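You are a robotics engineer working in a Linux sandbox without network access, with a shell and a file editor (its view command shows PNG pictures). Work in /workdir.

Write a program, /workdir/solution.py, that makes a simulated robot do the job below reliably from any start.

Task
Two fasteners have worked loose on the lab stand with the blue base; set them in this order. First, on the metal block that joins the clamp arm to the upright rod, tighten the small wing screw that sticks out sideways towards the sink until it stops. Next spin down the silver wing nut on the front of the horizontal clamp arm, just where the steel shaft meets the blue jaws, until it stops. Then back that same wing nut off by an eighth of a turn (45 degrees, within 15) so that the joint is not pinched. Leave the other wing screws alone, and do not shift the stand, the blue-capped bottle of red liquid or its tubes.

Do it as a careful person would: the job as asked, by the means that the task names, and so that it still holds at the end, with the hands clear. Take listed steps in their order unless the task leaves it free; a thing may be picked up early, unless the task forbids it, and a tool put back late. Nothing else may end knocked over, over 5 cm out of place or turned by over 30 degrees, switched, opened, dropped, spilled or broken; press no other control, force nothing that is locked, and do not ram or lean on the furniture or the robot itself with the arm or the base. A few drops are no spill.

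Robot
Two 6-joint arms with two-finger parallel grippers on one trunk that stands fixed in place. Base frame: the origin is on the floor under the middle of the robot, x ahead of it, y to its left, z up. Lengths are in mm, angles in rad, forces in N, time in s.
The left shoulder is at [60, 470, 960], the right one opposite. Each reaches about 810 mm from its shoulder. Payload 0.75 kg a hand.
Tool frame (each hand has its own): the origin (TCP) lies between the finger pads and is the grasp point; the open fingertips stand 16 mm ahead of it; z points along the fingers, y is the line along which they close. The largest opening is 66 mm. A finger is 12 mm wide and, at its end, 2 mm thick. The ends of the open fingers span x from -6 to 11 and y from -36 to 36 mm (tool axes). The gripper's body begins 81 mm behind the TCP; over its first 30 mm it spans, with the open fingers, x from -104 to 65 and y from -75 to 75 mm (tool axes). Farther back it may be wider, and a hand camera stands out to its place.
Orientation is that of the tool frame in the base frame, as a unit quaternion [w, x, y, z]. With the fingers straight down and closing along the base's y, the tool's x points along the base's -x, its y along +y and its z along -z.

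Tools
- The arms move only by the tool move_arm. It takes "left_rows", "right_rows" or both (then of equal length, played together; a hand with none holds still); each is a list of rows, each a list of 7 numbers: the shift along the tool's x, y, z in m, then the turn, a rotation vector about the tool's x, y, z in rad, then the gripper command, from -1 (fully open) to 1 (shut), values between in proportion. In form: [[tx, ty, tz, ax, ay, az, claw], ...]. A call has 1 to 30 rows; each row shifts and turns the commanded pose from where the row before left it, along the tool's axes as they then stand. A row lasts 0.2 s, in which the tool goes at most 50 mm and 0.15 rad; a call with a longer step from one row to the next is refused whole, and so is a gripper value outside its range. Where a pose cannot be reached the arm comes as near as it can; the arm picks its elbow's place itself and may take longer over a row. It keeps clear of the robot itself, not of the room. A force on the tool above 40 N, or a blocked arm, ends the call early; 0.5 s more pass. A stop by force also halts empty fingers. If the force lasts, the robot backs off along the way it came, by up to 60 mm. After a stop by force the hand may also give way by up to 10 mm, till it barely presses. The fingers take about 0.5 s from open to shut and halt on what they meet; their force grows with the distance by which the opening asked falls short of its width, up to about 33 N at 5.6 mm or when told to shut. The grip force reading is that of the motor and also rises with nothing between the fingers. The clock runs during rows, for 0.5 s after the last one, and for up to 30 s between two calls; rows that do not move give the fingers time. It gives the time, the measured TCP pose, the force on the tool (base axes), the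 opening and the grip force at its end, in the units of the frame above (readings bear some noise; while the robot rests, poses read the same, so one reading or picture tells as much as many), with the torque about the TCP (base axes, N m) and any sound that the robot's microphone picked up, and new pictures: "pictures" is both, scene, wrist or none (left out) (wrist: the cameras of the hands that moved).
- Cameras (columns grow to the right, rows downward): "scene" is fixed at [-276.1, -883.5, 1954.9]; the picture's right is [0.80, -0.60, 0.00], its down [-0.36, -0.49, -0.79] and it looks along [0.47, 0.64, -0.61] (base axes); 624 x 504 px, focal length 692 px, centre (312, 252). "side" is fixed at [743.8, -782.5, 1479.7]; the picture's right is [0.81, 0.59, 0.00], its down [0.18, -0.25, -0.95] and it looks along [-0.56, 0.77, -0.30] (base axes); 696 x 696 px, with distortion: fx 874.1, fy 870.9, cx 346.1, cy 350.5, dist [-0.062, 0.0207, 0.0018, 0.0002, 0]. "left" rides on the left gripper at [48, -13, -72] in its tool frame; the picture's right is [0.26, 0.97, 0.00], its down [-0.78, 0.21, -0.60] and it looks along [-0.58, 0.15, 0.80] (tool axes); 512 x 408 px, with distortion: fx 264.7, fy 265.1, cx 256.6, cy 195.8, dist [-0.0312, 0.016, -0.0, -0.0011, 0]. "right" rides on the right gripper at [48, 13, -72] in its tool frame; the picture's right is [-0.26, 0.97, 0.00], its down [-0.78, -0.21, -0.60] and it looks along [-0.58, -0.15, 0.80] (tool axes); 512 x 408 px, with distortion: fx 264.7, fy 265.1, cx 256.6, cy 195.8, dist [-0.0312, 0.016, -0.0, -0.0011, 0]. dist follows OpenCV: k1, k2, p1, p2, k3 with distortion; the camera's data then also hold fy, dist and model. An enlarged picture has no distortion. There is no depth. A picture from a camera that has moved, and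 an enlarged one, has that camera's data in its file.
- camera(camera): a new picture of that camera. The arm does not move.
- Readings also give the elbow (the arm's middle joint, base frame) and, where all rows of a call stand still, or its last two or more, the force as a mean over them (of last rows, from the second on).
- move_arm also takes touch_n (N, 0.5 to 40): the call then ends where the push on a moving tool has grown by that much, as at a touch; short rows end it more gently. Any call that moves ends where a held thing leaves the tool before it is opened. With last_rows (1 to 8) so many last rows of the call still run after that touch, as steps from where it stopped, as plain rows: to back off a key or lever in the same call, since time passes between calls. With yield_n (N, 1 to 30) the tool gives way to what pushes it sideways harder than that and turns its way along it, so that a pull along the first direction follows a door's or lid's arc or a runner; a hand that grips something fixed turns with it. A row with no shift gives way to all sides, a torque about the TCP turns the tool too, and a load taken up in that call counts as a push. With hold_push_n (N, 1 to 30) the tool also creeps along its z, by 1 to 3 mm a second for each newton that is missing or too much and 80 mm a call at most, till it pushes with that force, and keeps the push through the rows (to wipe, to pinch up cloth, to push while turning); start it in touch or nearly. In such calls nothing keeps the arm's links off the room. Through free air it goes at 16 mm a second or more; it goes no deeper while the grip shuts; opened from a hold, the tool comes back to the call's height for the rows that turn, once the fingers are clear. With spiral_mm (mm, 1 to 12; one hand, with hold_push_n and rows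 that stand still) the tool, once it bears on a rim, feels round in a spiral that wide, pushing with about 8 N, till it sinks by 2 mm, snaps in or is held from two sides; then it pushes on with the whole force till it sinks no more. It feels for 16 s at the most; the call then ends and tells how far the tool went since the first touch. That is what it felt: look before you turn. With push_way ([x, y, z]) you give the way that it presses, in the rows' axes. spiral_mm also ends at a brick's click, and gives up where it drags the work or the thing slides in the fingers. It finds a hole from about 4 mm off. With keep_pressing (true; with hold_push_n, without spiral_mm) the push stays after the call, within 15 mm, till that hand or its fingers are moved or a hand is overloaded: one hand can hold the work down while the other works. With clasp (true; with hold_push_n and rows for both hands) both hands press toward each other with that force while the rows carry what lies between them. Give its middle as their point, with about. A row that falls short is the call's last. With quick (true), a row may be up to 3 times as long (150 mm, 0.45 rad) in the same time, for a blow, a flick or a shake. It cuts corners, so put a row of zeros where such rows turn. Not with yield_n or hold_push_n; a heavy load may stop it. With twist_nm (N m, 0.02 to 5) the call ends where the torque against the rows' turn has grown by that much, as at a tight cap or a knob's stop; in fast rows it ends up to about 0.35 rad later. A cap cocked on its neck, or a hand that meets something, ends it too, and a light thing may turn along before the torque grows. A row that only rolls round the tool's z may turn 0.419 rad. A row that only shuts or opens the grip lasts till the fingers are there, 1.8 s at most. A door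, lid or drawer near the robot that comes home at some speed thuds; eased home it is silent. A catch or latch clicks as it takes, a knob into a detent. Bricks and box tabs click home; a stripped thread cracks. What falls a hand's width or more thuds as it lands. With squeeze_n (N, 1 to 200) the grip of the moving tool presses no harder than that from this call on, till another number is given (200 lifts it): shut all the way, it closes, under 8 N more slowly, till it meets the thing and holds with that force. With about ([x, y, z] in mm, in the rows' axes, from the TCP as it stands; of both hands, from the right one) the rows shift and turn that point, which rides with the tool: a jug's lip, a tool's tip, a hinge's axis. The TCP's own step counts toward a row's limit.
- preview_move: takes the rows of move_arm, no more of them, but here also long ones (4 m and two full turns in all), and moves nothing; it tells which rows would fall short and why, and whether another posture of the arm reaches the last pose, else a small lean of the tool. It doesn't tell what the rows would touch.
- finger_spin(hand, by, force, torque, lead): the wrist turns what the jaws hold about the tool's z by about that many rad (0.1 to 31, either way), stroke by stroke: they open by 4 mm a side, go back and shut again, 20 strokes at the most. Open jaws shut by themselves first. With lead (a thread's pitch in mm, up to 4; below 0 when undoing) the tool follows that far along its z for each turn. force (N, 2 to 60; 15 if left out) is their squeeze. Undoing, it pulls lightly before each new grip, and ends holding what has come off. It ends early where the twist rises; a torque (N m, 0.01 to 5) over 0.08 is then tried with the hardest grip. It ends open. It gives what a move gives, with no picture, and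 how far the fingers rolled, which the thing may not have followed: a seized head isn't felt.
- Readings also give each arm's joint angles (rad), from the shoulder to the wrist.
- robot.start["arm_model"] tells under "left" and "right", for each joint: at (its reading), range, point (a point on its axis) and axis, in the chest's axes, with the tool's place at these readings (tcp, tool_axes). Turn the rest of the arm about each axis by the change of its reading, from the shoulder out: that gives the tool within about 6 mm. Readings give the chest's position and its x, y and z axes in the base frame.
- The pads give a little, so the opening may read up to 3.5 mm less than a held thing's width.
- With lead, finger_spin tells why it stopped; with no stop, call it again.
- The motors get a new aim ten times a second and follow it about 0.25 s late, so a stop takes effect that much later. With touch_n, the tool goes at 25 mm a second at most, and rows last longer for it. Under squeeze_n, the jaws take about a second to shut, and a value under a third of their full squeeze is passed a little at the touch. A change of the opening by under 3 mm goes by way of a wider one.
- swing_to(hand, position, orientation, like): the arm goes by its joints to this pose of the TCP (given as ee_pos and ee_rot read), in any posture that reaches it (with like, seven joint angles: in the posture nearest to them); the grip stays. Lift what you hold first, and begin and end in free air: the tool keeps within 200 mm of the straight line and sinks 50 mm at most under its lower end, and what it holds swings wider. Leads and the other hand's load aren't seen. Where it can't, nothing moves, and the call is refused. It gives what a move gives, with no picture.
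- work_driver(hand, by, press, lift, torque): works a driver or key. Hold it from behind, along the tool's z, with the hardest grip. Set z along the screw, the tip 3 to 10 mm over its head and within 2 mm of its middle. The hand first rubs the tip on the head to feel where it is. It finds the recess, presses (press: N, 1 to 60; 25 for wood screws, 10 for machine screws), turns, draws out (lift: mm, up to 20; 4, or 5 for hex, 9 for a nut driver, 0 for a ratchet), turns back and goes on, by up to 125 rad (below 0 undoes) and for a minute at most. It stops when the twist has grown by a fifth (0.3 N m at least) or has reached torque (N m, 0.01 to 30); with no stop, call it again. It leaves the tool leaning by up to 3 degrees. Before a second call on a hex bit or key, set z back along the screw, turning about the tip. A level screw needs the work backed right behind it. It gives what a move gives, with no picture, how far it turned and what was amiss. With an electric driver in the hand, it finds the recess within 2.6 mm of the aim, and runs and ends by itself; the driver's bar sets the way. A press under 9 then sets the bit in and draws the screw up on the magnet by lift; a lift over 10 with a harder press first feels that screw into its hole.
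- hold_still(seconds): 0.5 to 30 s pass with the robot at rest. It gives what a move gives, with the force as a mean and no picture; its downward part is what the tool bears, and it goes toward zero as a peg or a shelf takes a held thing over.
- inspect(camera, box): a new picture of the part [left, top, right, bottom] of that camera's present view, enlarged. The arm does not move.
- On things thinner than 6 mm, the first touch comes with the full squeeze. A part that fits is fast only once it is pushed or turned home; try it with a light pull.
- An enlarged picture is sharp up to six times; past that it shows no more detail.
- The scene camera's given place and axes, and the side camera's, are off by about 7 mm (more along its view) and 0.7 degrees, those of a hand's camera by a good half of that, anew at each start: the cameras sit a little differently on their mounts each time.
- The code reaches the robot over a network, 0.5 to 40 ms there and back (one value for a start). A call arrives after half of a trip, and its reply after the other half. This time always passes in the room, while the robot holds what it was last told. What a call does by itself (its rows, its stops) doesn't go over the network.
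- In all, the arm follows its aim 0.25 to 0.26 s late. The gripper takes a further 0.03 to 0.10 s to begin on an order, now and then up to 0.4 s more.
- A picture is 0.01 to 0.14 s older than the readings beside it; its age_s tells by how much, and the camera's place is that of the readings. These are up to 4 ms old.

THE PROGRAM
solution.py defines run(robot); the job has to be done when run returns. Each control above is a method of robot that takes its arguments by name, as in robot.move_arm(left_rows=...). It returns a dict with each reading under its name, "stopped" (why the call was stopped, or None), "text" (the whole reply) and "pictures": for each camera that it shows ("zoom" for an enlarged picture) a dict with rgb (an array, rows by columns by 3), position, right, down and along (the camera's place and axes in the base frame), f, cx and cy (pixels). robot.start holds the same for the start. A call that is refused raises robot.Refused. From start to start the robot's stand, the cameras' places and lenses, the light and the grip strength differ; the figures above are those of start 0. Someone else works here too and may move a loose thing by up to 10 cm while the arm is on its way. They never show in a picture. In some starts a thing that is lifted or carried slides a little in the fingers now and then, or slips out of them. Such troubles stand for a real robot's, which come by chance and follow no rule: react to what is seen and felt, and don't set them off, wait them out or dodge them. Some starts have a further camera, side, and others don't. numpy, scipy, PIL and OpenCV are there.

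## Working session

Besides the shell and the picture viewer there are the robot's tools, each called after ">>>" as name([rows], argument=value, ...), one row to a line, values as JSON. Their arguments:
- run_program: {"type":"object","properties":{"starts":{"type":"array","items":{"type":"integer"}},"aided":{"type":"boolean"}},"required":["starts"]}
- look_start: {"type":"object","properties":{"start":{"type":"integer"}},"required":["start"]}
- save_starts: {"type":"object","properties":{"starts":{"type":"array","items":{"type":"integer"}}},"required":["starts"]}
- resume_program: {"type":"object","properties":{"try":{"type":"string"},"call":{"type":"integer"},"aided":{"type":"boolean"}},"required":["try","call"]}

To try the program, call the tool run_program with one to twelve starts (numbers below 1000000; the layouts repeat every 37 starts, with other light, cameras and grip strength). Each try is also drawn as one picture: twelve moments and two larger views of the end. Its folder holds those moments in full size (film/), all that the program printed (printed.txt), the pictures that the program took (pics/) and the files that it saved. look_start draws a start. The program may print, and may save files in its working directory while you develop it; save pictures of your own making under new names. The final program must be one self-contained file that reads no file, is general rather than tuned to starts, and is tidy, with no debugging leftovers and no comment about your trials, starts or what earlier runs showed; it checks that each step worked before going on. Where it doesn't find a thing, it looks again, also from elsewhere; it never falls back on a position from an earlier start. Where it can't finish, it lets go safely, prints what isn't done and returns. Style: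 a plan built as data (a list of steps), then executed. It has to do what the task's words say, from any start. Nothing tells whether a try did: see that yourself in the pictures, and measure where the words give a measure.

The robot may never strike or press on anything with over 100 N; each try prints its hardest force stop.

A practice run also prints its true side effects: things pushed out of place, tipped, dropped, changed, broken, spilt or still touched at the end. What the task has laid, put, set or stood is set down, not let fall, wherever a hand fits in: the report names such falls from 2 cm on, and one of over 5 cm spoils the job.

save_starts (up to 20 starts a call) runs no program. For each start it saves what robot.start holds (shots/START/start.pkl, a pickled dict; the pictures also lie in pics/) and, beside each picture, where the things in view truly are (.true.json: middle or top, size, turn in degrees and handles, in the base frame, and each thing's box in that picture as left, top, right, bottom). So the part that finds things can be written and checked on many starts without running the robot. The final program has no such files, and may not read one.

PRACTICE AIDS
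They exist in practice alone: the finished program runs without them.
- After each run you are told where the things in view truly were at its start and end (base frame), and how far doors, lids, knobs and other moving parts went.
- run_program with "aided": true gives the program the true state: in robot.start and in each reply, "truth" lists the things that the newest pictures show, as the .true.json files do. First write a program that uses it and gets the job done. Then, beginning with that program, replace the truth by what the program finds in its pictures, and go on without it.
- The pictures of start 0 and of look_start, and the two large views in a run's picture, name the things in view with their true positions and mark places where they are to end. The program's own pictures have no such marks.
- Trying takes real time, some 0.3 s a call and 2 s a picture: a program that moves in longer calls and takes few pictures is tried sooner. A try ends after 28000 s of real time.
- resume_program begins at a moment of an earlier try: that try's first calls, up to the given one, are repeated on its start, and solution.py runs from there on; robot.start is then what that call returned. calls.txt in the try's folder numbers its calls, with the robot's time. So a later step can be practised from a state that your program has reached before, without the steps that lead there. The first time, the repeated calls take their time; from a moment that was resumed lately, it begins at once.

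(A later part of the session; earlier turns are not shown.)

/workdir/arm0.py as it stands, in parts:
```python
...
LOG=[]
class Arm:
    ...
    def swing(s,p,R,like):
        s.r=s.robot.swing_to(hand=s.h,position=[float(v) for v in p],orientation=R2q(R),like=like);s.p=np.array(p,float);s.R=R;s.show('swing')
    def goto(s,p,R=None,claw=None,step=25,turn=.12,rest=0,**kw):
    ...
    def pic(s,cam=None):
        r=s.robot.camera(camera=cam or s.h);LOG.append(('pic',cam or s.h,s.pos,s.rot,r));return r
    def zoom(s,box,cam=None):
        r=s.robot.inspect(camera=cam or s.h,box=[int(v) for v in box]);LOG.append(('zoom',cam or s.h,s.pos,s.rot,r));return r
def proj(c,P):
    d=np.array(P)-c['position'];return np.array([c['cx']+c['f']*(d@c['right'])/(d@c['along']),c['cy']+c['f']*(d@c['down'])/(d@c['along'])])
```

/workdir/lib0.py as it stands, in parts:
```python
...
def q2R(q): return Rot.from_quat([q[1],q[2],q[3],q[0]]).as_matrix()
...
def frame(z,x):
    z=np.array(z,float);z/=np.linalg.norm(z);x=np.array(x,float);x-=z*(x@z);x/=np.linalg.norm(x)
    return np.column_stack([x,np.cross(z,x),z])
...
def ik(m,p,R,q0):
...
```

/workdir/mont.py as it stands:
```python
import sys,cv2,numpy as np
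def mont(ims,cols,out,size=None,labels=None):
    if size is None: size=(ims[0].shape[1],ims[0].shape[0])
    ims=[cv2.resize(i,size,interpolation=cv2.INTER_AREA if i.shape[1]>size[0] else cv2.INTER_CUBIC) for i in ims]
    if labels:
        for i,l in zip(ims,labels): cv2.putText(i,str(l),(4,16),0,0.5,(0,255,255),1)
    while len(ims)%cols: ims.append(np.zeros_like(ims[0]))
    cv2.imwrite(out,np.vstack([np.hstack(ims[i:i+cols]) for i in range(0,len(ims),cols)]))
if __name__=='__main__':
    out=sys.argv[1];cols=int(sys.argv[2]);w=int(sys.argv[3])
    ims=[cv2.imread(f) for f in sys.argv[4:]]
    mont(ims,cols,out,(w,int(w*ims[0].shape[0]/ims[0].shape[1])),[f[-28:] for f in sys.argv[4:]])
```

View /workdir/v/a.png

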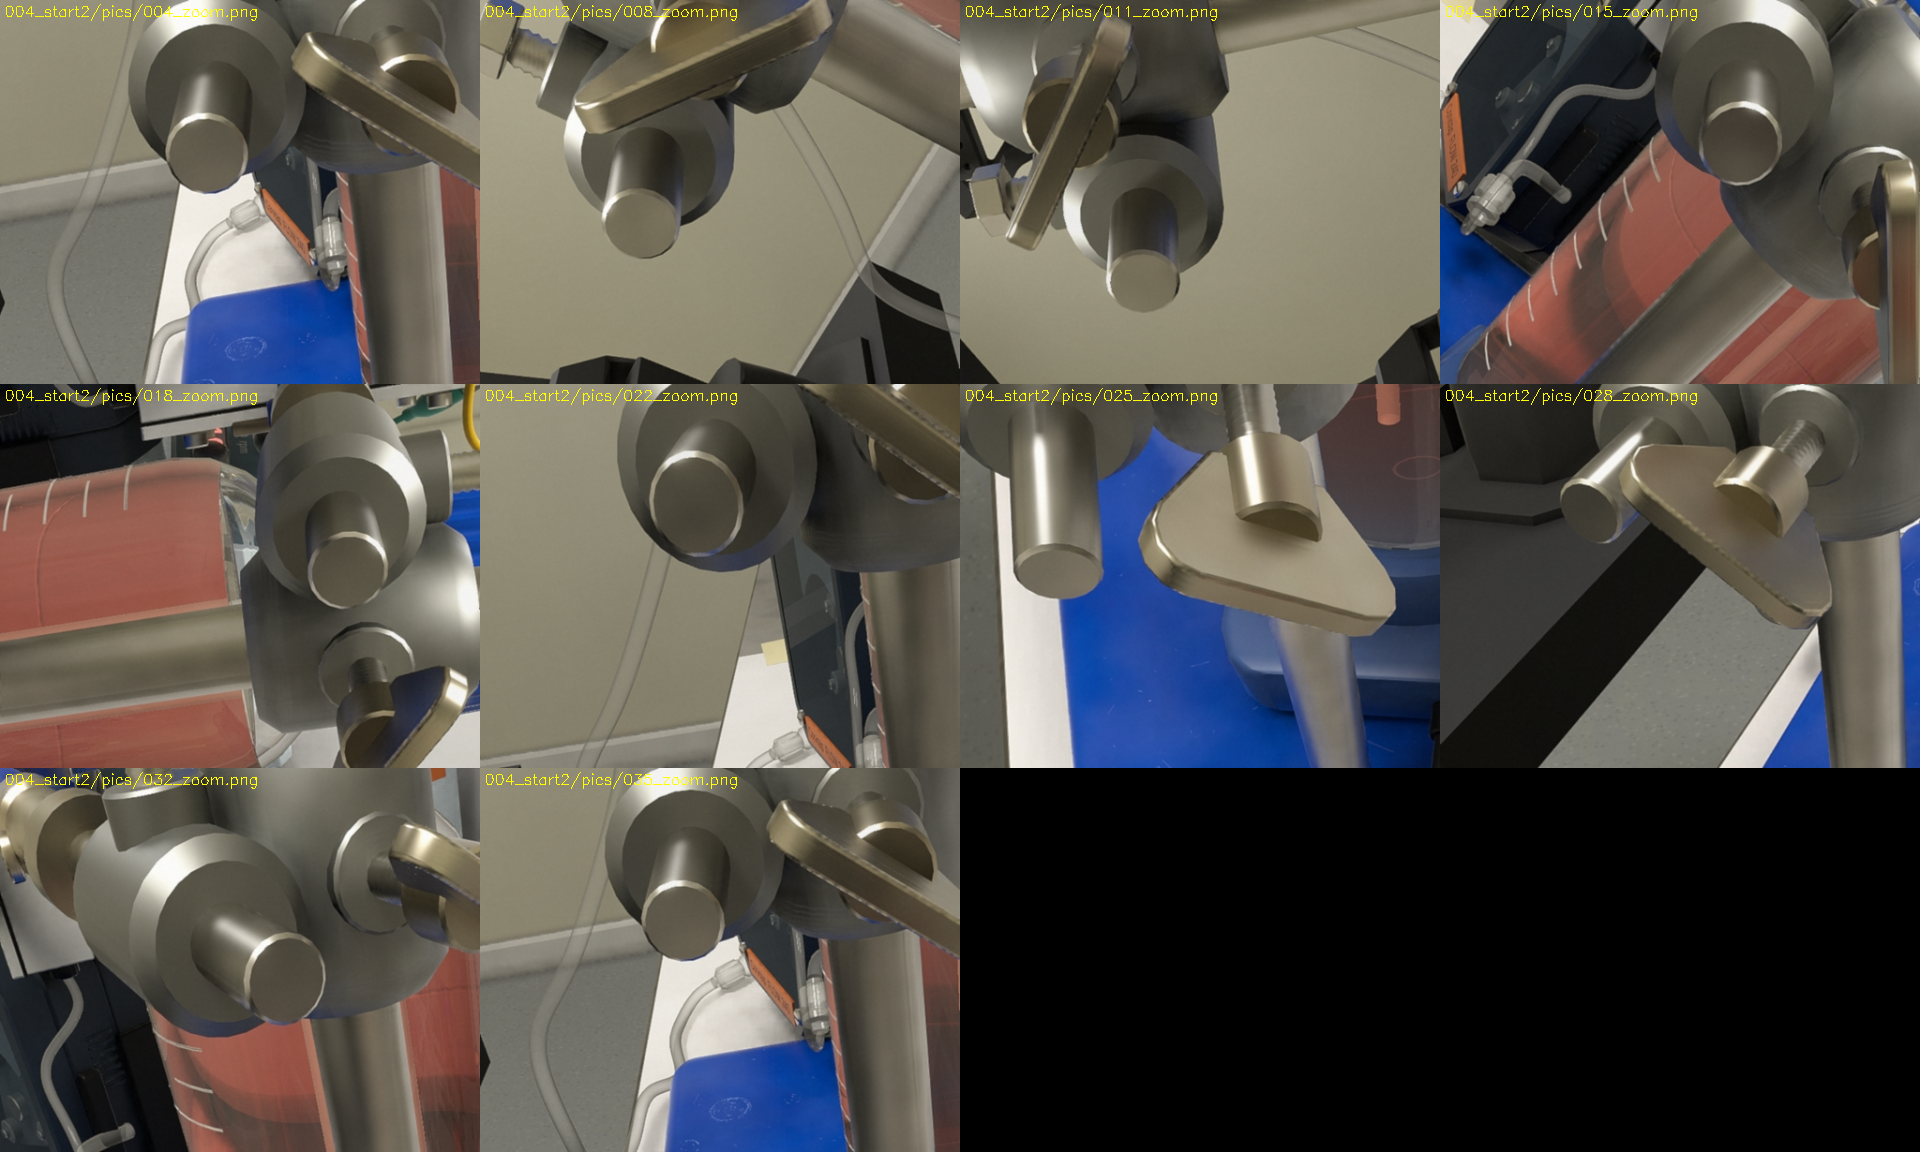

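View /workdir/v/b.png

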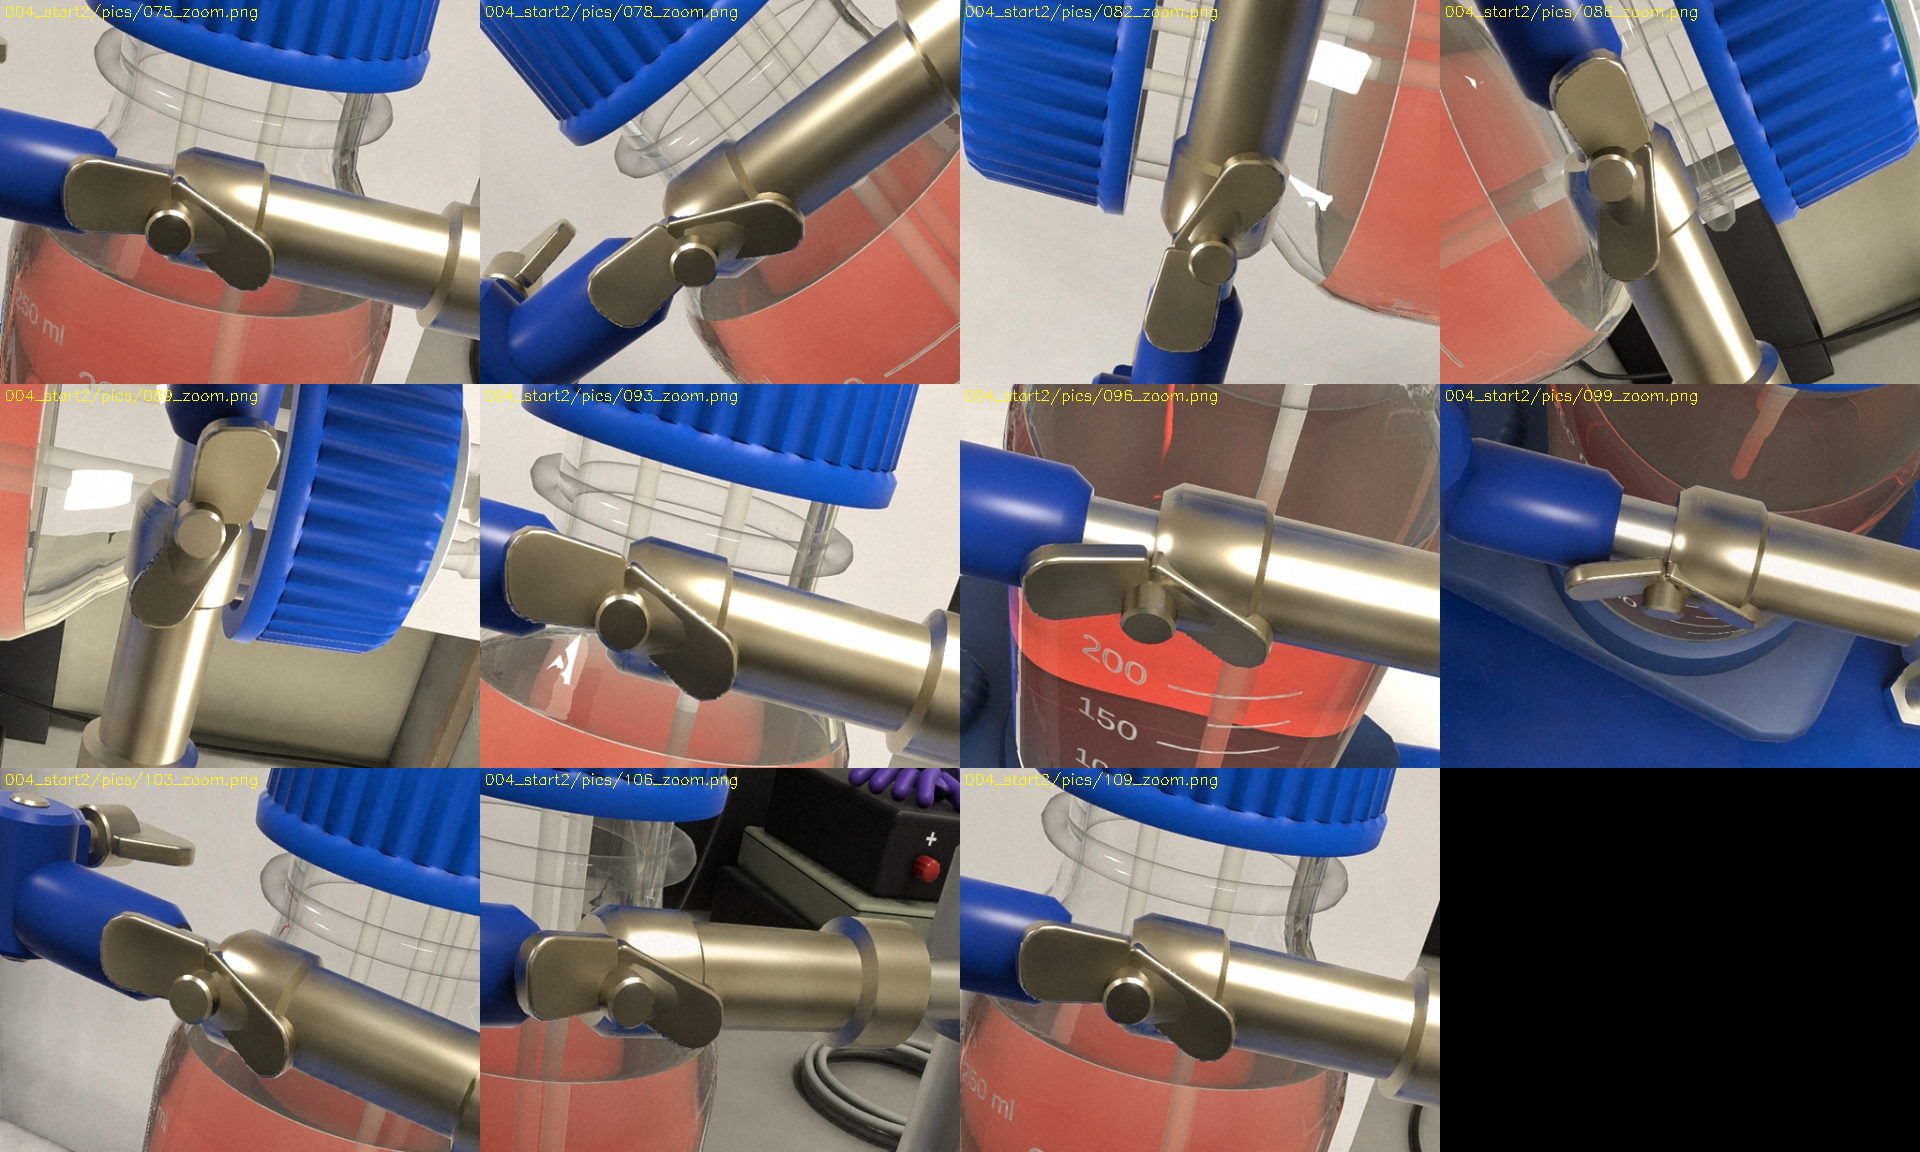

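```bash
cd /workdir; cat > t.py <<'E'
import pickle,numpy as np
L=pickle.load(open('runs/004_start2/log.pkl','rb'))
seen={}
for e in L:
    r=e[-1]
    for t in r.get('truth',[]) or []:
        if t['name'] in('waste bottle','red bottle cap'): print(e[0],e[1],t['name'],t['centre'])
        seen.setdefault(t['name'],t)
for k in ['retort stand','stand clamp','reservoir bottle','port cap','waste bottle','clamp jaw','clamp wing screw','suction tube','tube connector']: print(seen.get(k))
print(list(seen))
E
python3 t.py | tail -30; ls runs/004_start2/film
```

```text
goto right red bottle cap [483.0, -265.0, 936.0]
goto right red bottle cap [483.0, -265.0, 936.0]
goto right red bottle cap [483.0, -265.0, 936.0]
goto right red bottle cap [483.0, -265.0, 936.0]
hold right red bottle cap [483.0, -265.0, 936.0]
hold right red bottle cap [483.0, -265.0, 936.0]
hold right red bottle cap [483.0, -265.0, 936.0]
goto right red bottle cap [483.0, -265.0, 936.0]
goto right waste bottle [550.0, -261.0, 935.0]
swing left red bottle cap [483.0, -265.0, 936.0]
swing left waste bottle [550.0, -261.0, 935.0]
zoom left red bottle cap [483.0, -265.0, 936.0]
goto left red bottle cap [483.0, -265.0, 936.0]
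pic left red bottle cap [483.0, -265.0, 936.0]
zoom left red bottle cap [483.0, -265.0, 936.0]
goto left red bottle cap [483.0, -265.0, 936.0]
pic left red bottle cap [483.0, -265.0, 936.0]
zoom left red bottle cap [483.0, -265.0, 936.0]
goto left red bottle cap [483.0, -265.0, 936.0]
goto left waste bottle [550.0, -261.0, 935.0]
{'name': 'retort stand', 'centre': [446.0, 138.0, 1151.0], 'size': [273.0, 143.0, 501.0], 'yaw': -89.0, 'tilt': 0, 'foot_top_z': [900.0, 1401.0]}
{'name': 'stand clamp', 'centre': [435.0, 80.0, 1075.0], 'moves': 'slides', 'axis': [0.0, 0.0, 1.0], 'now': -56.5, 'shut_open': [0.0, 250.0]}
{'name': 'reservoir bottle', 'centre': [476.0, 100.0, 1034.0], 'size': [70.0, 68.0, 145.0], 'yaw': -89.0, 'tilt': 0, 'foot_top_z': [961.0, 1106.0]}
{'name': 'port cap', 'centre': [476.0, 100.0, 1057.0], 'size': [54.0, 51.0, 152.0], 'yaw': -89.0, 'tilt': 0, 'foot_top_z': [980.0, 1133.0]}
{'name': 'waste bottle', 'centre': [565.0, -210.0, 972.0], 'size': [70.0, 68.0, 145.0], 'yaw': -175.0, 'tilt': 0, 'foot_top_z': [900.0, 1045.0]}
{'name': 'clamp jaw', 'centre': [456.0, 183.0, 1077.0], 'moves': 'turns', 'axis': [-0.02, -0.02, -1.0], 'pivot': [432.0, 144.0, 1079.0], 'now': 0.0, 'shut_open': [0.0, 8.0]}
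{'name': 'clamp wing screw', 'centre': [471.0, 151.0, 1078.0], 'handles': [[472.0, 151.0, 1078.0]], 'moves': 'turns', 'axis': [0.98, -0.2, -0.02], 'pivot': [451.0, 155.0, 1078.0], 'now': 0.2, 'shut_open': [0.0, 360.0]}
{'name': 'suction tube', 'centre': [430.0, 134.0, 1128.0], 'corners': [[472.0, 94.0, 1140.0], [404.0, 172.0, 1076.0], [404.0, 172.0, 1076.0], [472.0, 94.0, 1140.0]], 'top_z': 1153.0}
{'name': 'tube connector', 'centre': [396.0, 371.0, 907.0], 'size': [11.0, 10.0, 20.0], 'yaw': -53.0, 'tilt': 88, 'foot_top_z': [899.0, 915.0]}
['boss head wing screw', 'clamp shaft wing nut', 'red bottle cap', 'tube clamp lever', 'green crocodile clip', 'stand clamp', 'pump track shoe', 'port cap', 'waste bottle', 'flow cell', 'tube connector', 'suction tube', 'pump rotor', 'pump speed knob', 'yellow crocodile clip', 'green test lead', 'reservoir bottle', 'magnetic stirrer', 'clamp wing screw', 'retort stand', 'clamp jaw', 'stirrer speed dial', 'return line', 'used beaker', 'feed tube', 'cell feed line']
00_0s.png
01_14s.png
02_27s.png
03_38s.png
04_48s.png
05_60s.png
06_66s.png
07_77s.png
08_89s.png
09_99s.png
10_110s.png
11_117s.png
```

```bash
cd /workdir; F=($(ls runs/004_start2/film/*.png)); python3 mont.py v/a.png 3 600 ${F[@]:1:6}
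```

```text
(no output)
```

View /workdir/v/a.png

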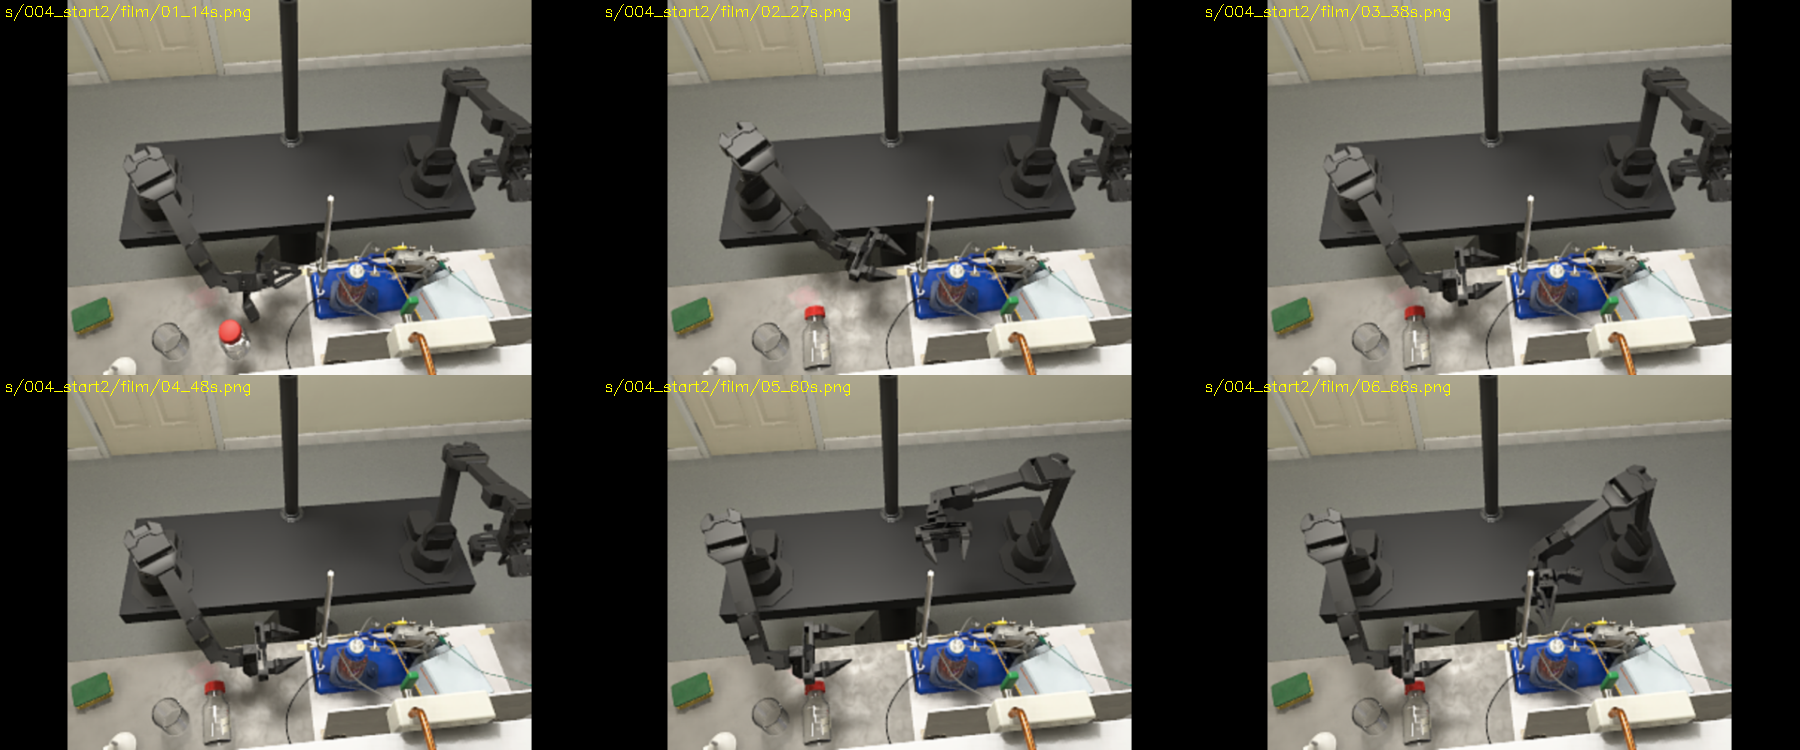

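```bash
cd /workdir; cat > t.py <<'E'
from lib0 import *
np.set_printoptions(precision=1,suppress=True,linewidth=200)
s=pickle.load(open('shots/2/start.pkl','rb'))
L=pickle.load(open('runs/004_start2/log.pkl','rb'))
idx=[0,1,3,4,5,6];prev=None;n=0
for e in L:
    if e[0] in('goto','swing','hold'):
        tag,h,p,R,r=e;m=s['arm_model'][h];q=np.array(r[h+'_joint angles'])
        qc,_=ik(m,p,R,q);qm,_=ik(m,np.array(r[h+'_ee_pos']),q2R(r[h+'_ee_rot']),q)
        n+=1
        if n<58: print(tag[0],h[0],'moved',np.round((q-(prev if prev is not None else q))[idx]*1000).astype(int),'meas-cmd',(qm-qc)[idx]*1000,'model',np.abs(qm-q).max().round(4))
        prev=q
E
python3 t.py
```

```text
s r moved [0 0 0 0 0 0] meas-cmd [ -2.6   0.8  -2.1 -10.2   4.2  -3.9] model 0.0012
g r moved [ 203  366 -120  171 -154 -265] meas-cmd [-1.7 -0.7 20.6 -7.4  2.7 -0.4] model 0.0016
g r moved [  0   9 -11   4  -3 897] meas-cmd [-0.9  7.1 10.8 -5.  -1.8 -0.5] model 0.0012
g r moved [  0   0  -2  -4   2 667] meas-cmd [-0.7  7.7  9.3 -6.9 -1.2 -4. ] model 0.0026
g r moved [    0     2    -1     4    -4 -2463] meas-cmd [-0.2  8.9  7.6 -3.6 -3.6  2.7] model 0.001
g r moved [   0    0    1   -2    2 -668] meas-cmd [-0.3  9.2  7.  -6.2 -2.9  4.6] model 0.0024
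g r moved [   0   35   20   30   14 1488] meas-cmd [ 0.5  3.1  1.7 -5.4 -6.4 -5.9] model 0.0022
g r moved [  66  -65 -428 -950  -33  941] meas-cmd [-7.7 28.8 11.4 -0.   6.6 -4.6] model 0.0022
g r moved [-124  429 -368  672  522 -464] meas-cmd [  4.6 -22.    1.2  -4.   -2.    7.5] model 0.0039
g r moved [ 274 -605 1134 1004 -945 -976] meas-cmd [ -8.   38.9  -2.7 -14.2  -0.7  16.6] model 0.0021
g r moved [-215  199 -351 -752  437  574] meas-cmd [ 2.2  0.8 17.4 -0.4 -9.7 -3.8] model 0.0028
g r moved [ 0  0 -1  0  0  2] meas-cmd [ 1.3  4.5 13.9 -3.1 -5.4 -2.7] model 0.002
g r moved [ 0  0 -2 -2  0  4] meas-cmd [ 1.6  4.5 15.8 -0.9 -7.  -3.3] model 0.0015
g r moved [ 0  0 -2  0  0  0] meas-cmd [ 1.4  6.  15.9 -1.8 -6.  -5.3] model 0.0014
g r moved [ 0  0  0 -2  0  1] meas-cmd [ 1.2  7.8 16.2 -2.5 -5.  -5.9] model 0.0017
g r moved [0 0 0 0 0 0] meas-cmd [ 1.5  6.2 16.7  0.2 -6.2 -6.1] model 0.003
g r moved [0 0 0 0 0 0] meas-cmd [ 0.9  5.3 12.6 -5.5 -6.2  0.7] model 0.0024
g r moved [ 0  0 -2  0  0  0] meas-cmd [ 0.9  4.4 11.9 -4.3 -5.6 -0.3] model 0.002
g r moved [ 0  0  0  0  0 -3] meas-cmd [ 0.6  3.3  9.1 -7.7 -5.9  1.5] model 0.0011
g r moved [ 0  1  0  0  2 -4] meas-cmd [ 0.9  2.6  8.7 -6.5 -6.8  0.9] model 0.0014
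g r moved [ 0  2  0  2  0 -1] meas-cmd [ 1.   3.1  6.5 -7.3 -7.3  2.8] model 0.0012
g r moved [ 0  4  0  2  0 -2] meas-cmd [ 1.4  4.3  6.7 -4.9 -7.7  1.5] model 0.0018
g r moved [ 0  0  2  1  0 -5] meas-cmd [ 0.4  4.9  3.1 -6.  -4.9  0.6] model 0.0026
g r moved [0 0 0 0 0 3] meas-cmd [ 0.8  9.5  9.4 -1.5 -5.3 -6.8] model 0.0012
g r moved [0 0 0 0 0 2] meas-cmd [ 2.1  7.8 14.   2.4 -4.7 -9.1] model 0.0027
g r moved [ 0  0 -2  0  0  2] meas-cmd [  3.5   4.3  19.5   3.7  -6.8 -10.4] model 0.0026
g r moved [ 0  0  0 -1  0  1] meas-cmd [ 4.6  1.2 23.4  2.8 -8.5 -8.8] model 0.0021
g r moved [ 0  3 -7 -2  0  2] meas-cmd [ 5.4  1.5 20.7  0.9 -8.1 -7.8] model 0.0019
g r moved [0 0 0 0 0 2] meas-cmd [ 4.   5.6 14.7 -0.3 -6.  -4.6] model 0.0004
g r moved [0 0 0 0 0 0] meas-cmd [ 2.9  8.3  9.8 -1.9 -5.5 -2. ] model 0.0009
g r moved [0 0 0 0 0 0] meas-cmd [ 1.6 11.2  4.5 -5.3 -4.6  2.5] model 0.0033
g r moved [0 0 0 0 0 0] meas-cmd [ 0.5 14.   0.4 -6.5 -4.   4.3] model 0.003
g r moved [ 0  0  4  0  0 -2] meas-cmd [-1.2 16.   0.8 -7.1 -4.7  2.4] model 0.0011
g r moved [ 0  0  5  0  0 -2] meas-cmd [-1.7 19.1  3.2 -4.8 -2.9  0.6] model 0.0025
g r moved [ 2  0  5  3  0 -1] meas-cmd [-0.1 21.6  2.9 -4.  -2.1  0.3] model 0.0021
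g r moved [ 0  0  4  0  0 -2] meas-cmd [-1.3 24.   1.9 -5.9 -1.7  1.9] model 0.0013
g r moved [0 0 0 0 0 0] meas-cmd [ 3.1 13.5 18.9 -0.5 -3.9 -6.1] model 0.0011
h r moved [ 0  0 -4  0  0  0] meas-cmd [ 3.7 12.9 16.5 -0.3 -6.9 -5.5] model 0.0021
h r moved [ 0  0 -1  0  0  0] meas-cmd [ 3.6 13.6 14.9  1.1 -6.  -7.4] model 0.0027
h r moved [ 0  0 -2  0  0  0] meas-cmd [ 3.3 13.3 14.3  0.5 -5.9 -6.3] model 0.0021
g r moved [-274 -167  143 -146  233   85] meas-cmd [  6.4  35.2   5.7   0.9 -10.1  -7. ] model 0.0019
s l moved [ 1302  -229     5 -3236   191 -2452] meas-cmd [-2.8  2.7 -1.2 10.3  6.3  3.9] model 0.001
g l moved [-274  204  128 -169 -231  346] meas-cmd [ 4.4  7.9 -4.3  6.5  6.2 -2.4] model 0.0018
g l moved [  -3    2    3   -4   -8 -889] meas-cmd [ 1.5 10.7 -3.4  6.   0.   5.3] model 0.0024
g l moved [   0    0    2    4    0 -675] meas-cmd [ 1.4 10.1 -0.9  6.6 -1.5  3.2] model 0.0014
g l moved [   0    0    2   -2    0 2468] meas-cmd [ 0.3 10.5  0.9  5.4 -3.   0. ] model 0.001
g l moved [  0   0   0   0   0 660] meas-cmd [ 0.5 11.2  2.2  3.6 -1.8 -7.4] model 0.0018
g l moved [    0    42    21   -16    13 -1479] meas-cmd [ 0.5  4.6 -4.8  8.1 -3.8  4.9] model 0.0018
g l moved [ -91 -126 -358  789 -148 -811] meas-cmd [ 3.8 40.2  8.9  1.6  3.1  5.1] model 0.0023
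g l moved [-133   77 -442  482  307 -440] meas-cmd [ 3.   2.3 15.7 -0.7 -2.9 -0.1] model 0.0008
g l moved [  245   368   192 -1012   285   916] meas-cmd [-3.7  8.3 14.1  3.5 -6.8 -2.5] model 0.0013
g l moved [-241 -616  958 -877 -929  657] meas-cmd [ 2.3 35.9 -4.2  5.2  2.9 -0.9] model 0.0029
g l moved [ 213  246 -359  629  461 -400] meas-cmd [ -5.5   2.   14.    0.  -13.6   3.8] model 0.0013
g l moved [ 3  0 -2  1  2 -4] meas-cmd [-2.8  4.9 13.2  3.9 -9.5  2. ] model 0.0025
g l moved [ 0  0  0  0  0 -1] meas-cmd [ -3.    5.9  14.9   2.3 -10.3   3.6] model 0.0016
g l moved [ 0  0  0  2  0 -4] meas-cmd [-2.9  7.9 15.8  1.6 -9.7  3.7] model 0.0009
g l moved [ 0  2 -2  0  0 -3] meas-cmd [-2.6 10.1 15.2  2.2 -8.   3.7] model 0.0012
```

```bash
cd /workdir; cat lib0.py arm0.py > solution.py; cat >> solution.py <<'E'
def run(robot):
    Arm.show=lambda s,tag: LOG.append((tag,s.h,s.p.copy(),s.R.copy(),s.r))
    T={t['name']:t for t in robot.start['truth']}
    S=np.array(T['boss head wing screw']['handles'][0]);N=np.array(T['clamp shaft wing nut']['handles'][0])
    PICS=[]
    def keep(tag,r,a,k): PICS.append(dict(tag=tag,cam=r['pictures'][k],pos=a.pos,rot=a.rot,w=a.r[a.h+'_gripper_width'],hand=a.h,S=S))
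    a=Arm(robot,'right')
    for c in ('scene','side'):
        if c in robot.start['pictures']:
            cam=robot.start['pictures'][c]
            u=proj(cam,(S+N)/2+[0,15,0]);keep(c,a.zoom([u[0]-70,u[1]-60,u[0]+70,u[1]+60],c),a,'zoom')
            if c=='side':
                u=proj(cam,a.pos+[0,0,15])
                if 0<u[0]<690 and 0<u[1]<690:
                    u=np.clip(u,70,620);keep('sidefinger',a.zoom([u[0]-70,u[1]-70,u[0]+70,u[1]+70],c),a,'zoom')
    for h,P,z,x,sp,sz,like0 in [('right',S,[0,1,0],[1,0,-.33],[220,-200,1200],[1,.8,0],[.9,-.4,0,2.1,2.8,.2,0]),('left',N,[1,0,0],[0,1,.17],[220,150,1200],[1,-.1,0],[1.6,0,0,1.78,-1.6,1.53,-1.3])]:
        a=Arm(robot,h)
        def look(tag,box=None):
            keep(tag,a.pic() if box is None else a.zoom(box),a,h if box is None else 'zoom')
        look('f66',[146,80,366,255])
        a.goto(a.p,claw=.3,rest=3);look('f23',[191,100,321,204])
        a.goto(a.p,claw=.8,rest=3);look('f6',[191,100,321,204])
        a.goto(a.p,claw=-1,rest=2)
        z=np.array(z);R=frame(z,x)
        if h=='right': sp,sz,like0=[300,-260,1220],[.5,1,0],[.18,-.3,0,2,1.6,1.0,1.3]
        a.swing(sp,frame(sz,[0,0,1]),like0);look('survey');print(a.r[h+'_joint angles'])
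        a.goto(P-z*120+[0,0,25],frame(z,[0,0,1]),rest=1);look('midup')
        a.goto(P-z*110+[0,0,8],R,rest=1);look('mid');look('midz',[156,10,356,170])
        a.goto(P-z*45+[0,0,8],R,rest=1);look('near');look('nearz',[146,30,366,205])
        a.goto(a.p,claw=.3,rest=3);look('nearz23',[146,30,366,205]);print(a.r[h+'_joint angles'])
        a.goto(a.p,R@Rot.from_rotvec([0,0,.9 if h=='right' else 1.75]).as_matrix(),claw=-1,rest=1);look('turnz',[146,30,366,205]);print(a.r[h+'_joint angles'])
        R2=frame(z,[0,0,1])@Rot.from_rotvec([0,-.7,0]).as_matrix()
        a.goto(P+R2@[0,0,-60]+[0,0,15],R2,rest=1);look('top');look('topz',[146,30,366,205])
        a.goto(P-z*170+[-60 if h=='right' else 0,0,100],frame(z,[0,0,1]))
        a.swing(robot.start[h+'_ee_pos'],q2R(robot.start[h+'_ee_rot']),robot.start[h+'_joint angles'])
    pickle.dump(PICS,open('pics.pkl','wb'))
E
```

```text
(no output)
```

>>> run_program(starts=[0,1,5,18], aided=true)

```text
start 0: the program ran to its end; ended at 55 s after 53 calls; force stops 0; side effects: none; picture: runs/005_start0/film.png
truly, at the start (base frame, mm): boss head wing screw middle [449.0, -59.0, 1075.0], turned to 50.0 degrees (shut 0.0, open 180.0); clamp shaft wing nut middle [424.0, 60.0, 1076.0], turned to 100.0 degrees (shut 0.0, open 180.0); green crocodile clip middle [482.0, 247.0, 1131.0], turned -89.0 degrees; pump inlet tube middle [415.0, 327.0, 933.0]; green test lead middle [583.0, 436.0, 1064.0]; pump track shoe middle [434.0, 255.0, 995.0], slid to -0.0 (shut 0.0, open 6.0); tube connector middle [396.0, 321.0, 907.0], turned -53.0 degrees; flow cell middle [445.0, 203.0, 1086.0], turned -89.0 degrees; pump rotor middle [437.0, 256.0, 962.0], turned to -0.0 degrees (shut 0.0, open 360.0);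 pump speed knob middle [489.0, 233.0, 1041.0], turned to 124.1 degrees (shut 0.0, open 270.0); used beaker middle [550.0, -420.0, 947.0], turned -90.0 degrees; yellow crocodile clip middle [438.0, 170.0, 1140.0], turned -89.0 degrees; sponge middle [450.0, -650.0, 916.0]; peristaltic pump middle [514.0, 280.0, 982.0], turned -73.0 degrees; red bottle cap middle [565.0, -260.0, 1040.0], turned -175.0 degrees; feed tube middle [369.0, 181.0, 947.0]
truly, at the end (base frame, mm): boss head wing screw middle [449.0, -59.0, 1075.0], turned to 50.0 degrees (shut 0.0, open 180.0); clamp shaft wing nut middle [424.0, 60.0, 1076.0], turned to 100.0 degrees (shut 0.0, open 180.0); green crocodile clip middle [482.0, 247.0, 1131.0], turned -89.0 degrees; green test lead middle [583.0, 436.0, 1064.0]; pump track shoe middle [434.0, 255.0, 995.0], slid to -0.0 (shut 0.0, open 6.0); pump rotor middle [437.0, 256.0, 962.0], turned to -0.0 degrees (shut 0.0, open 360.0); flow cell middle [445.0, 203.0, 1086.0], turned -89.0 degrees; pump speed knob middle [489.0, 233.0, 1041.0], turned to 124.1 degrees (shut 0.0, open 270.0); used beaker middle [550.0, -420.0, 947.0], turned -90.0 degrees; sponge middle [450.0, -650.0, 916.0]; peristaltic pump middle [514.0, 280.0, 982.0], turned -73.0 degrees; yellow crocodile clip middle [438.0, 170.0, 1140.0], turned -89.0 degrees; red bottle cap middle [565.0, -260.0, 1040.0], turned -175.0 degrees; pump outlet tube middle [445.0, 200.0, 958.0]; feed tube middle [369.0, 181.0, 947.0]; cell feed line middle [437.0, 178.0, 976.0]
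truly, parts that move: boss head wing screw turns from 0 (shut) to 180 (open) degrees: 50 at the start, 50 to 50 on the way, 50 at the end; clamp shaft wing nut turns from 0 (shut) to 180 (open) degrees: 100 at the start, 100 to 100 on the way, 100 at the end; pump track shoe slides from 0 (shut) to 6 (open) mm: -0 at the start, -0 to -0 on the way, -0 at the end; pump rotor turns from 0 (shut) to 360 (open) degrees: -0 at the start, -0 to -0 on the way, -0 at the end; pump speed knob turns from 0 (shut) to 270 (open) degrees: 124.1 at the start, 124.1 to 124.1 on the way, 124.1 at the end; pump direction switch turns from -25 (shut) to 25 (open) degrees: 0 at the start, 0 to 0 on the way, 0 at the end; stand clamp slides from 0 (shut) to 250 (open) mm: -56.5 at the start, -56.5 to -56.5 on the way, -56.5 at the end; clamp wing screw turns from 0 (shut) to 360 (open) degrees: 0.2 at the start, 0.2 to 0.2 on the way, 0.2 at the end
[0.204, -0.675, 0.0, 2.29, 1.581, 0.906, 1.536]
[0.398, 0.346, 0.0, 1.728, 1.761, 1.218, 2.937]
[0.398, 0.346, 0.0, 1.726, 1.761, 1.218, 3.023]
[1.695, -0.162, 0.0, 1.955, -1.555, 1.602, -1.346]
[1.295, 0.361, 0.0, 1.698, -1.689, 1.323, 0.319]
[1.295, 0.361, 0.0, 1.696, -1.691, 1.325, -1.422]

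start 1: the program ran to its end; ended at 54 s after 53 calls; force stops 0; side effects: none; picture: runs/005_start1/film.png
truly, at the start (base frame, mm): boss head wing screw middle [499.0, -9.0, 1075.0], turned to 50.0 degrees (shut 0.0, open 180.0); clamp shaft wing nut middle [474.0, 110.0, 1076.0], turned to 100.0 degrees (shut 0.0, open 180.0); tube clamp lever middle [474.0, 364.0, 1010.0], turned to -0.0 degrees (shut 0.0, open 70.0); pump direction switch middle [513.0, 355.0, 1039.0], turned to 0.0 degrees (shut -25.0, open 25.0); green crocodile clip middle [532.0, 297.0, 1131.0], turned -89.0 degrees; pump inlet tube middle [465.0, 377.0, 933.0]; pump track shoe middle [484.0, 305.0, 995.0], slid to -0.0 (shut 0.0, open 6.0); tube connector middle [446.0, 371.0, 907.0], turned -53.0 degrees; flow cell middle [495.0, 253.0, 1086.0], turned -89.0 degrees; pump rotor middle [487.0, 306.0, 962.0], turned to -0.0 degrees (shut 0.0, open 360.0); yellow crocodile clip middle [488.0, 220.0, 1140.0], turned -89.0 degrees; sponge middle [500.0, -600.0, 916.0]; feed tube middle [419.0, 231.0, 947.0]; green test lead middle [633.0, 486.0, 1064.0]; peristaltic pump middle [564.0, 330.0, 982.0], turned -73.0 degrees; clamp jaw middle [506.0, 183.0, 1077.0], turned to 0.0 degrees (shut 0.0, open 8.0)
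truly, at the end (base frame, mm): boss head wing screw middle [499.0, -9.0, 1075.0], turned to 50.0 degrees (shut 0.0, open 180.0); clamp shaft wing nut middle [474.0, 110.0, 1076.0], turned to 100.0 degrees (shut 0.0, open 180.0); green crocodile clip middle [532.0, 297.0, 1131.0], turned -89.0 degrees; pump track shoe middle [484.0, 305.0, 995.0], slid to -0.0 (shut 0.0, open 6.0); flow cell middle [495.0, 253.0, 1086.0], turned -89.0 degrees; pump rotor middle [487.0, 306.0, 962.0], turned to -0.0 degrees (shut 0.0, open 360.0); yellow crocodile clip middle [488.0, 220.0, 1140.0], turned -89.0 degrees; feed tube middle [419.0, 231.0, 947.0]; sponge middle [500.0, -600.0, 916.0]; tube connector middle [452.0, 172.0, 1069.0], turned 161.0 degrees; green test lead middle [633.0, 486.0, 1064.0]; peristaltic pump middle [564.0, 330.0, 982.0], turned -73.0 degrees; pump outlet tube middle [495.0, 250.0, 958.0]; cell feed line middle [487.0, 228.0, 976.0]; clamp jaw middle [506.0, 183.0, 1077.0], turned to 0.0 degrees (shut 0.0, open 8.0); tube connector middle [485.0, 234.0, 948.0], turned 72.0 degrees
truly, parts that move: boss head wing screw turns from 0 (shut) to 180 (open) degrees: 50 at the start, 50 to 50 on the way, 50 at the end; clamp shaft wing nut turns from 0 (shut) to 180 (open) degrees: 100 at the start, 100 to 100 on the way, 100 at the end; tube clamp lever turns from 0 (shut) to 70 (open) degrees: -0 at the start, -0 to -0 on the way, -0 at the end; pump direction switch turns from -25 (shut) to 25 (open) degrees: 0 at the start, 0 to 0 on the way, 0 at the end; pump track shoe slides from 0 (shut) to 6 (open) mm: -0 at the start, -0 to -0 on the way, -0 at the end; pump rotor turns from 0 (shut) to 360 (open) degrees: -0 at the start, -0 to -0 on the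 way, -0 at the end; clamp jaw turns from 0 (shut) to 8 (open) degrees: 0 at the start, 0 to 0 on the way, 0 at the end; stand clamp slides from 0 (shut) to 250 (open) mm: -56.5 at the start, -56.5 to -56.5 on the way, -56.5 at the end
[0.204, -0.681, 0.0, 2.295, 1.585, 0.901, 1.527]
[0.452, 0.552, 0.0, 1.393, 1.733, 1.145, 3.063]
[0.452, 0.552, 0.0, 1.393, 1.733, 1.145, 3.063]
[1.695, -0.162, 0.0, 1.955, -1.553, 1.6, -1.351]
[1.138, 0.274, 0.0, 1.836, -1.794, 1.196, 0.393]
[1.138, 0.274, 0.0, 1.833, -1.792, 1.197, -1.349]

start 5: the program ran to its end; ended at 54 s after 53 calls; force stops 0; side effects: none; picture: runs/005_start5/film.png
truly, at the start (base frame, mm): boss head wing screw middle [449.0, -9.0, 1075.0], turned to 50.0 degrees (shut 0.0, open 180.0); clamp shaft wing nut middle [424.0, 110.0, 1076.0], turned to 100.0 degrees (shut 0.0, open 180.0); green crocodile clip middle [482.0, 297.0, 1131.0], turned -89.0 degrees; pump track shoe middle [434.0, 305.0, 995.0], slid to -0.0 (shut 0.0, open 6.0); flow cell middle [445.0, 253.0, 1086.0], turned -89.0 degrees; tube connector middle [396.0, 371.0, 907.0], turned -53.0 degrees; pump rotor middle [437.0, 306.0, 962.0], turned to -0.0 degrees (shut 0.0, open 360.0); pump speed knob middle [489.0, 283.0, 1041.0], turned to 124.1 degrees (shut 0.0, open 270.0); yellow crocodile clip middle [438.0, 220.0, 1140.0], turned -89.0 degrees; green test lead middle [583.0, 486.0, 1064.0]; sponge middle [450.0, -600.0, 916.0]; peristaltic pump middle [514.0, 330.0, 982.0], turned -73.0 degrees; feed tube middle [369.0, 231.0, 947.0]; tube connector middle [402.0, 172.0, 1069.0], turned 161.0 degrees; return line middle [490.0, 199.0, 1154.0]; clamp jaw middle [456.0, 183.0, 1077.0], turned to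 0.0 degrees (shut 0.0, open 8.0)
truly, at the end (base frame, mm): boss head wing screw middle [449.0, -9.0, 1075.0], turned to 50.0 degrees (shut 0.0, open 180.0); clamp shaft wing nut middle [424.0, 110.0, 1076.0], turned to 100.0 degrees (shut 0.0, open 180.0); green crocodile clip middle [482.0, 297.0, 1131.0], turned -89.0 degrees; pump track shoe middle [434.0, 305.0, 995.0], slid to -0.0 (shut 0.0, open 6.0); flow cell middle [445.0, 253.0, 1086.0], turned -89.0 degrees; tube connector middle [396.0, 371.0, 907.0], turned -53.0 degrees; pump rotor middle [437.0, 306.0, 962.0], turned to -0.0 degrees (shut 0.0, open 360.0); green test lead middle [583.0, 486.0, 1064.0]; yellow crocodile clip middle [438.0, 220.0, 1140.0], turned -89.0 degrees; sponge middle [450.0, -600.0, 916.0]; peristaltic pump middle [514.0, 330.0, 982.0], turned -73.0 degrees; feed tube middle [369.0, 231.0, 947.0]; tube connector middle [402.0, 172.0, 1069.0], turned 161.0 degrees; return line middle [490.0, 199.0, 1154.0]; clamp jaw middle [456.0, 183.0, 1077.0], turned to 0.0 degrees (shut 0.0, open 8.0); used beaker middle [550.0, -370.0, 947.0], turned -90.0 degrees
truly, parts that move: boss head wing screw turns from 0 (shut) to 180 (open) degrees: 50 at the start, 50 to 50 on the way, 50 at the end; clamp shaft wing nut turns from 0 (shut) to 180 (open) degrees: 100 at the start, 100 to 100 on the way, 100 at the end; pump track shoe slides from 0 (shut) to 6 (open) mm: -0 at the start, -0 to -0 on the way, -0 at the end; pump rotor turns from 0 (shut) to 360 (open) degrees: -0 at the start, -0 to -0 on the way, -0 at the end; pump speed knob turns from 0 (shut) to 270 (open) degrees: 124.1 at the start, 124.1 to 124.1 on the way, 124.1 at the end; clamp jaw turns from 0 (shut) to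 8 (open) degrees: 0 at the start, 0 to 0 on the way, 0 at the end; stand clamp slides from 0 (shut) to 250 (open) mm: -56.5 at the start, -56.5 to -56.5 on the way, -56.5 at the end; clamp wing screw turns from 0 (shut) to 360 (open) degrees: 0.2 at the start, 0.2 to 0.2 on the way, 0.2 at the end
[0.202, -0.679, 0.0, 2.292, 1.578, 0.904, 1.531]
[0.503, 0.415, 0.0, 1.616, 1.794, 1.121, 2.96]
[0.504, 0.415, 0.0, 1.618, 1.806, 1.119, 3.014]
[1.695, -0.164, 0.0, 1.948, -1.548, 1.602, -1.351]
[1.26, 0.222, 0.0, 1.908, -1.73, 1.306, 0.396]
[1.257, 0.223, 0.0, 1.906, -1.731, 1.304, -1.342]

start 18: the program ran to its end; ended at 55 s after 53 calls; force stops 0; side effects: none; picture: runs/005_start18/film.png
truly, at the start (base frame, mm): boss head wing screw middle [449.0, -59.0, 1075.0], turned to 50.0 degrees (shut 0.0, open 180.0); clamp shaft wing nut middle [424.0, 60.0, 1076.0], turned to 100.0 degrees (shut 0.0, open 180.0); tube clamp lever middle [424.0, 314.0, 1010.0], turned to -0.0 degrees (shut 0.0, open 70.0); green crocodile clip middle [482.0, 247.0, 1131.0], turned -89.0 degrees; green test lead middle [583.0, 436.0, 1064.0]; flow cell middle [445.0, 203.0, 1086.0], turned -89.0 degrees; pump speed knob middle [489.0, 233.0, 1041.0], turned to 124.1 degrees (shut 0.0, open 270.0); used beaker middle [550.0, -420.0, 947.0], turned -90.0 degrees; sponge middle [450.0, -650.0, 916.0]; yellow crocodile clip middle [438.0, 170.0, 1140.0], turned -89.0 degrees; peristaltic pump middle [514.0, 280.0, 982.0], turned -73.0 degrees; red bottle cap middle [565.0, -260.0, 1040.0], turned -175.0 degrees; feed tube middle [369.0, 181.0, 947.0]; return line middle [490.0, 149.0, 1154.0]; tube connector middle [402.0, 122.0, 1069.0], turned 161.0 degrees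; clamp jaw middle [456.0, 133.0, 1077.0], turned to 0.0 degrees (shut 0.0, open 8.0)
truly, at the end (base frame, mm): boss head wing screw middle [449.0, -59.0, 1075.0], turned to 50.0 degrees (shut 0.0, open 180.0); clamp shaft wing nut middle [424.0, 60.0, 1076.0], turned to 100.0 degrees (shut 0.0, open 180.0); tube clamp lever middle [424.0, 314.0, 1010.0], turned to -0.0 degrees (shut 0.0, open 70.0); green crocodile clip middle [482.0, 247.0, 1131.0], turned -89.0 degrees; green test lead middle [583.0, 436.0, 1064.0]; pump track shoe middle [434.0, 255.0, 995.0], slid to -0.0 (shut 0.0, open 6.0); flow cell middle [445.0, 203.0, 1086.0], turned -89.0 degrees; pump speed knob middle [489.0, 233.0, 1041.0], turned to 124.1 degrees (shut 0.0, open 270.0); used beaker middle [550.0, -420.0, 947.0], turned -90.0 degrees; sponge middle [450.0, -650.0, 916.0]; peristaltic pump middle [514.0, 280.0, 982.0], turned -73.0 degrees; yellow crocodile clip middle [438.0, 170.0, 1140.0], turned -89.0 degrees; red bottle cap middle [565.0, -260.0, 1040.0], turned -175.0 degrees; feed tube middle [369.0, 181.0, 947.0]; tube connector middle [402.0, 122.0, 1069.0], turned 161.0 degrees; return line middle [490.0, 149.0, 1154.0]
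truly, parts that move: boss head wing screw turns from 0 (shut) to 180 (open) degrees: 50 at the start, 50 to 50 on the way, 50 at the end; clamp shaft wing nut turns from 0 (shut) to 180 (open) degrees: 100 at the start, 100 to 100 on the way, 100 at the end; tube clamp lever turns from 0 (shut) to 70 (open) degrees: -0 at the start, -0 to -0 on the way, -0 at the end; pump speed knob turns from 0 (shut) to 270 (open) degrees: 124.1 at the start, 124.1 to 124.1 on the way, 124.1 at the end; clamp jaw turns from 0 (shut) to 8 (open) degrees: 0 at the start, 0 to 0 on the way, 0 at the end; stand clamp slides from 0 (shut) to 250 (open) mm: -56.5 at the start, -56.5 to -56.5 on the way, -56.5 at the end; pump track shoe slides from 0 (shut) to 6 (open) mm: -0 at the start, -0 to -0 on the way, -0 at the end; pump rotor turns from 0 (shut) to 360 (open) degrees: -0 at the start, -0 to -0 on the way, -0 at the end
[0.206, -0.679, 0.0, 2.292, 1.583, 0.904, 1.531]
[0.396, 0.349, 0.0, 1.724, 1.759, 1.22, 2.937]
[0.396, 0.349, 0.0, 1.724, 1.759, 1.22, 3.058]
[1.695, -0.162, 0.0, 1.955, -1.557, 1.604, -1.344]
[1.297, 0.361, 0.0, 1.696, -1.691, 1.326, 0.321]
[1.295, 0.361, 0.0, 1.696, -1.693, 1.325, -1.426]
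```

```bash
cd /workdir; cat > t.py <<'E'
import pickle,cv2
from mont import mont
P=pickle.load(open('runs/005_start5/pics.pkl','rb'))
sel=[p for p in P if p['hand']=='right' and p['tag'] in('scene','side','sidefinger','f66','f23','f6','survey','midup','mid','nearz','nearz23','topz')]
mont([p['cam']['rgb'][:,:,::-1].copy() for p in sel],4,'v/a.png',(480,384),[p['tag'] for p in sel])
sel=[p for p in P if p['hand']=='left' and p['tag'] in('survey','mid','midz','near','nearz','nearz23','turnz','topz')]
mont([p['cam']['rgb'][:,:,::-1].copy() for p in sel],4,'v/b.png',(480,384),[p['tag'] for p in sel])
E
python3 t.py
```

```text
(no output)
```

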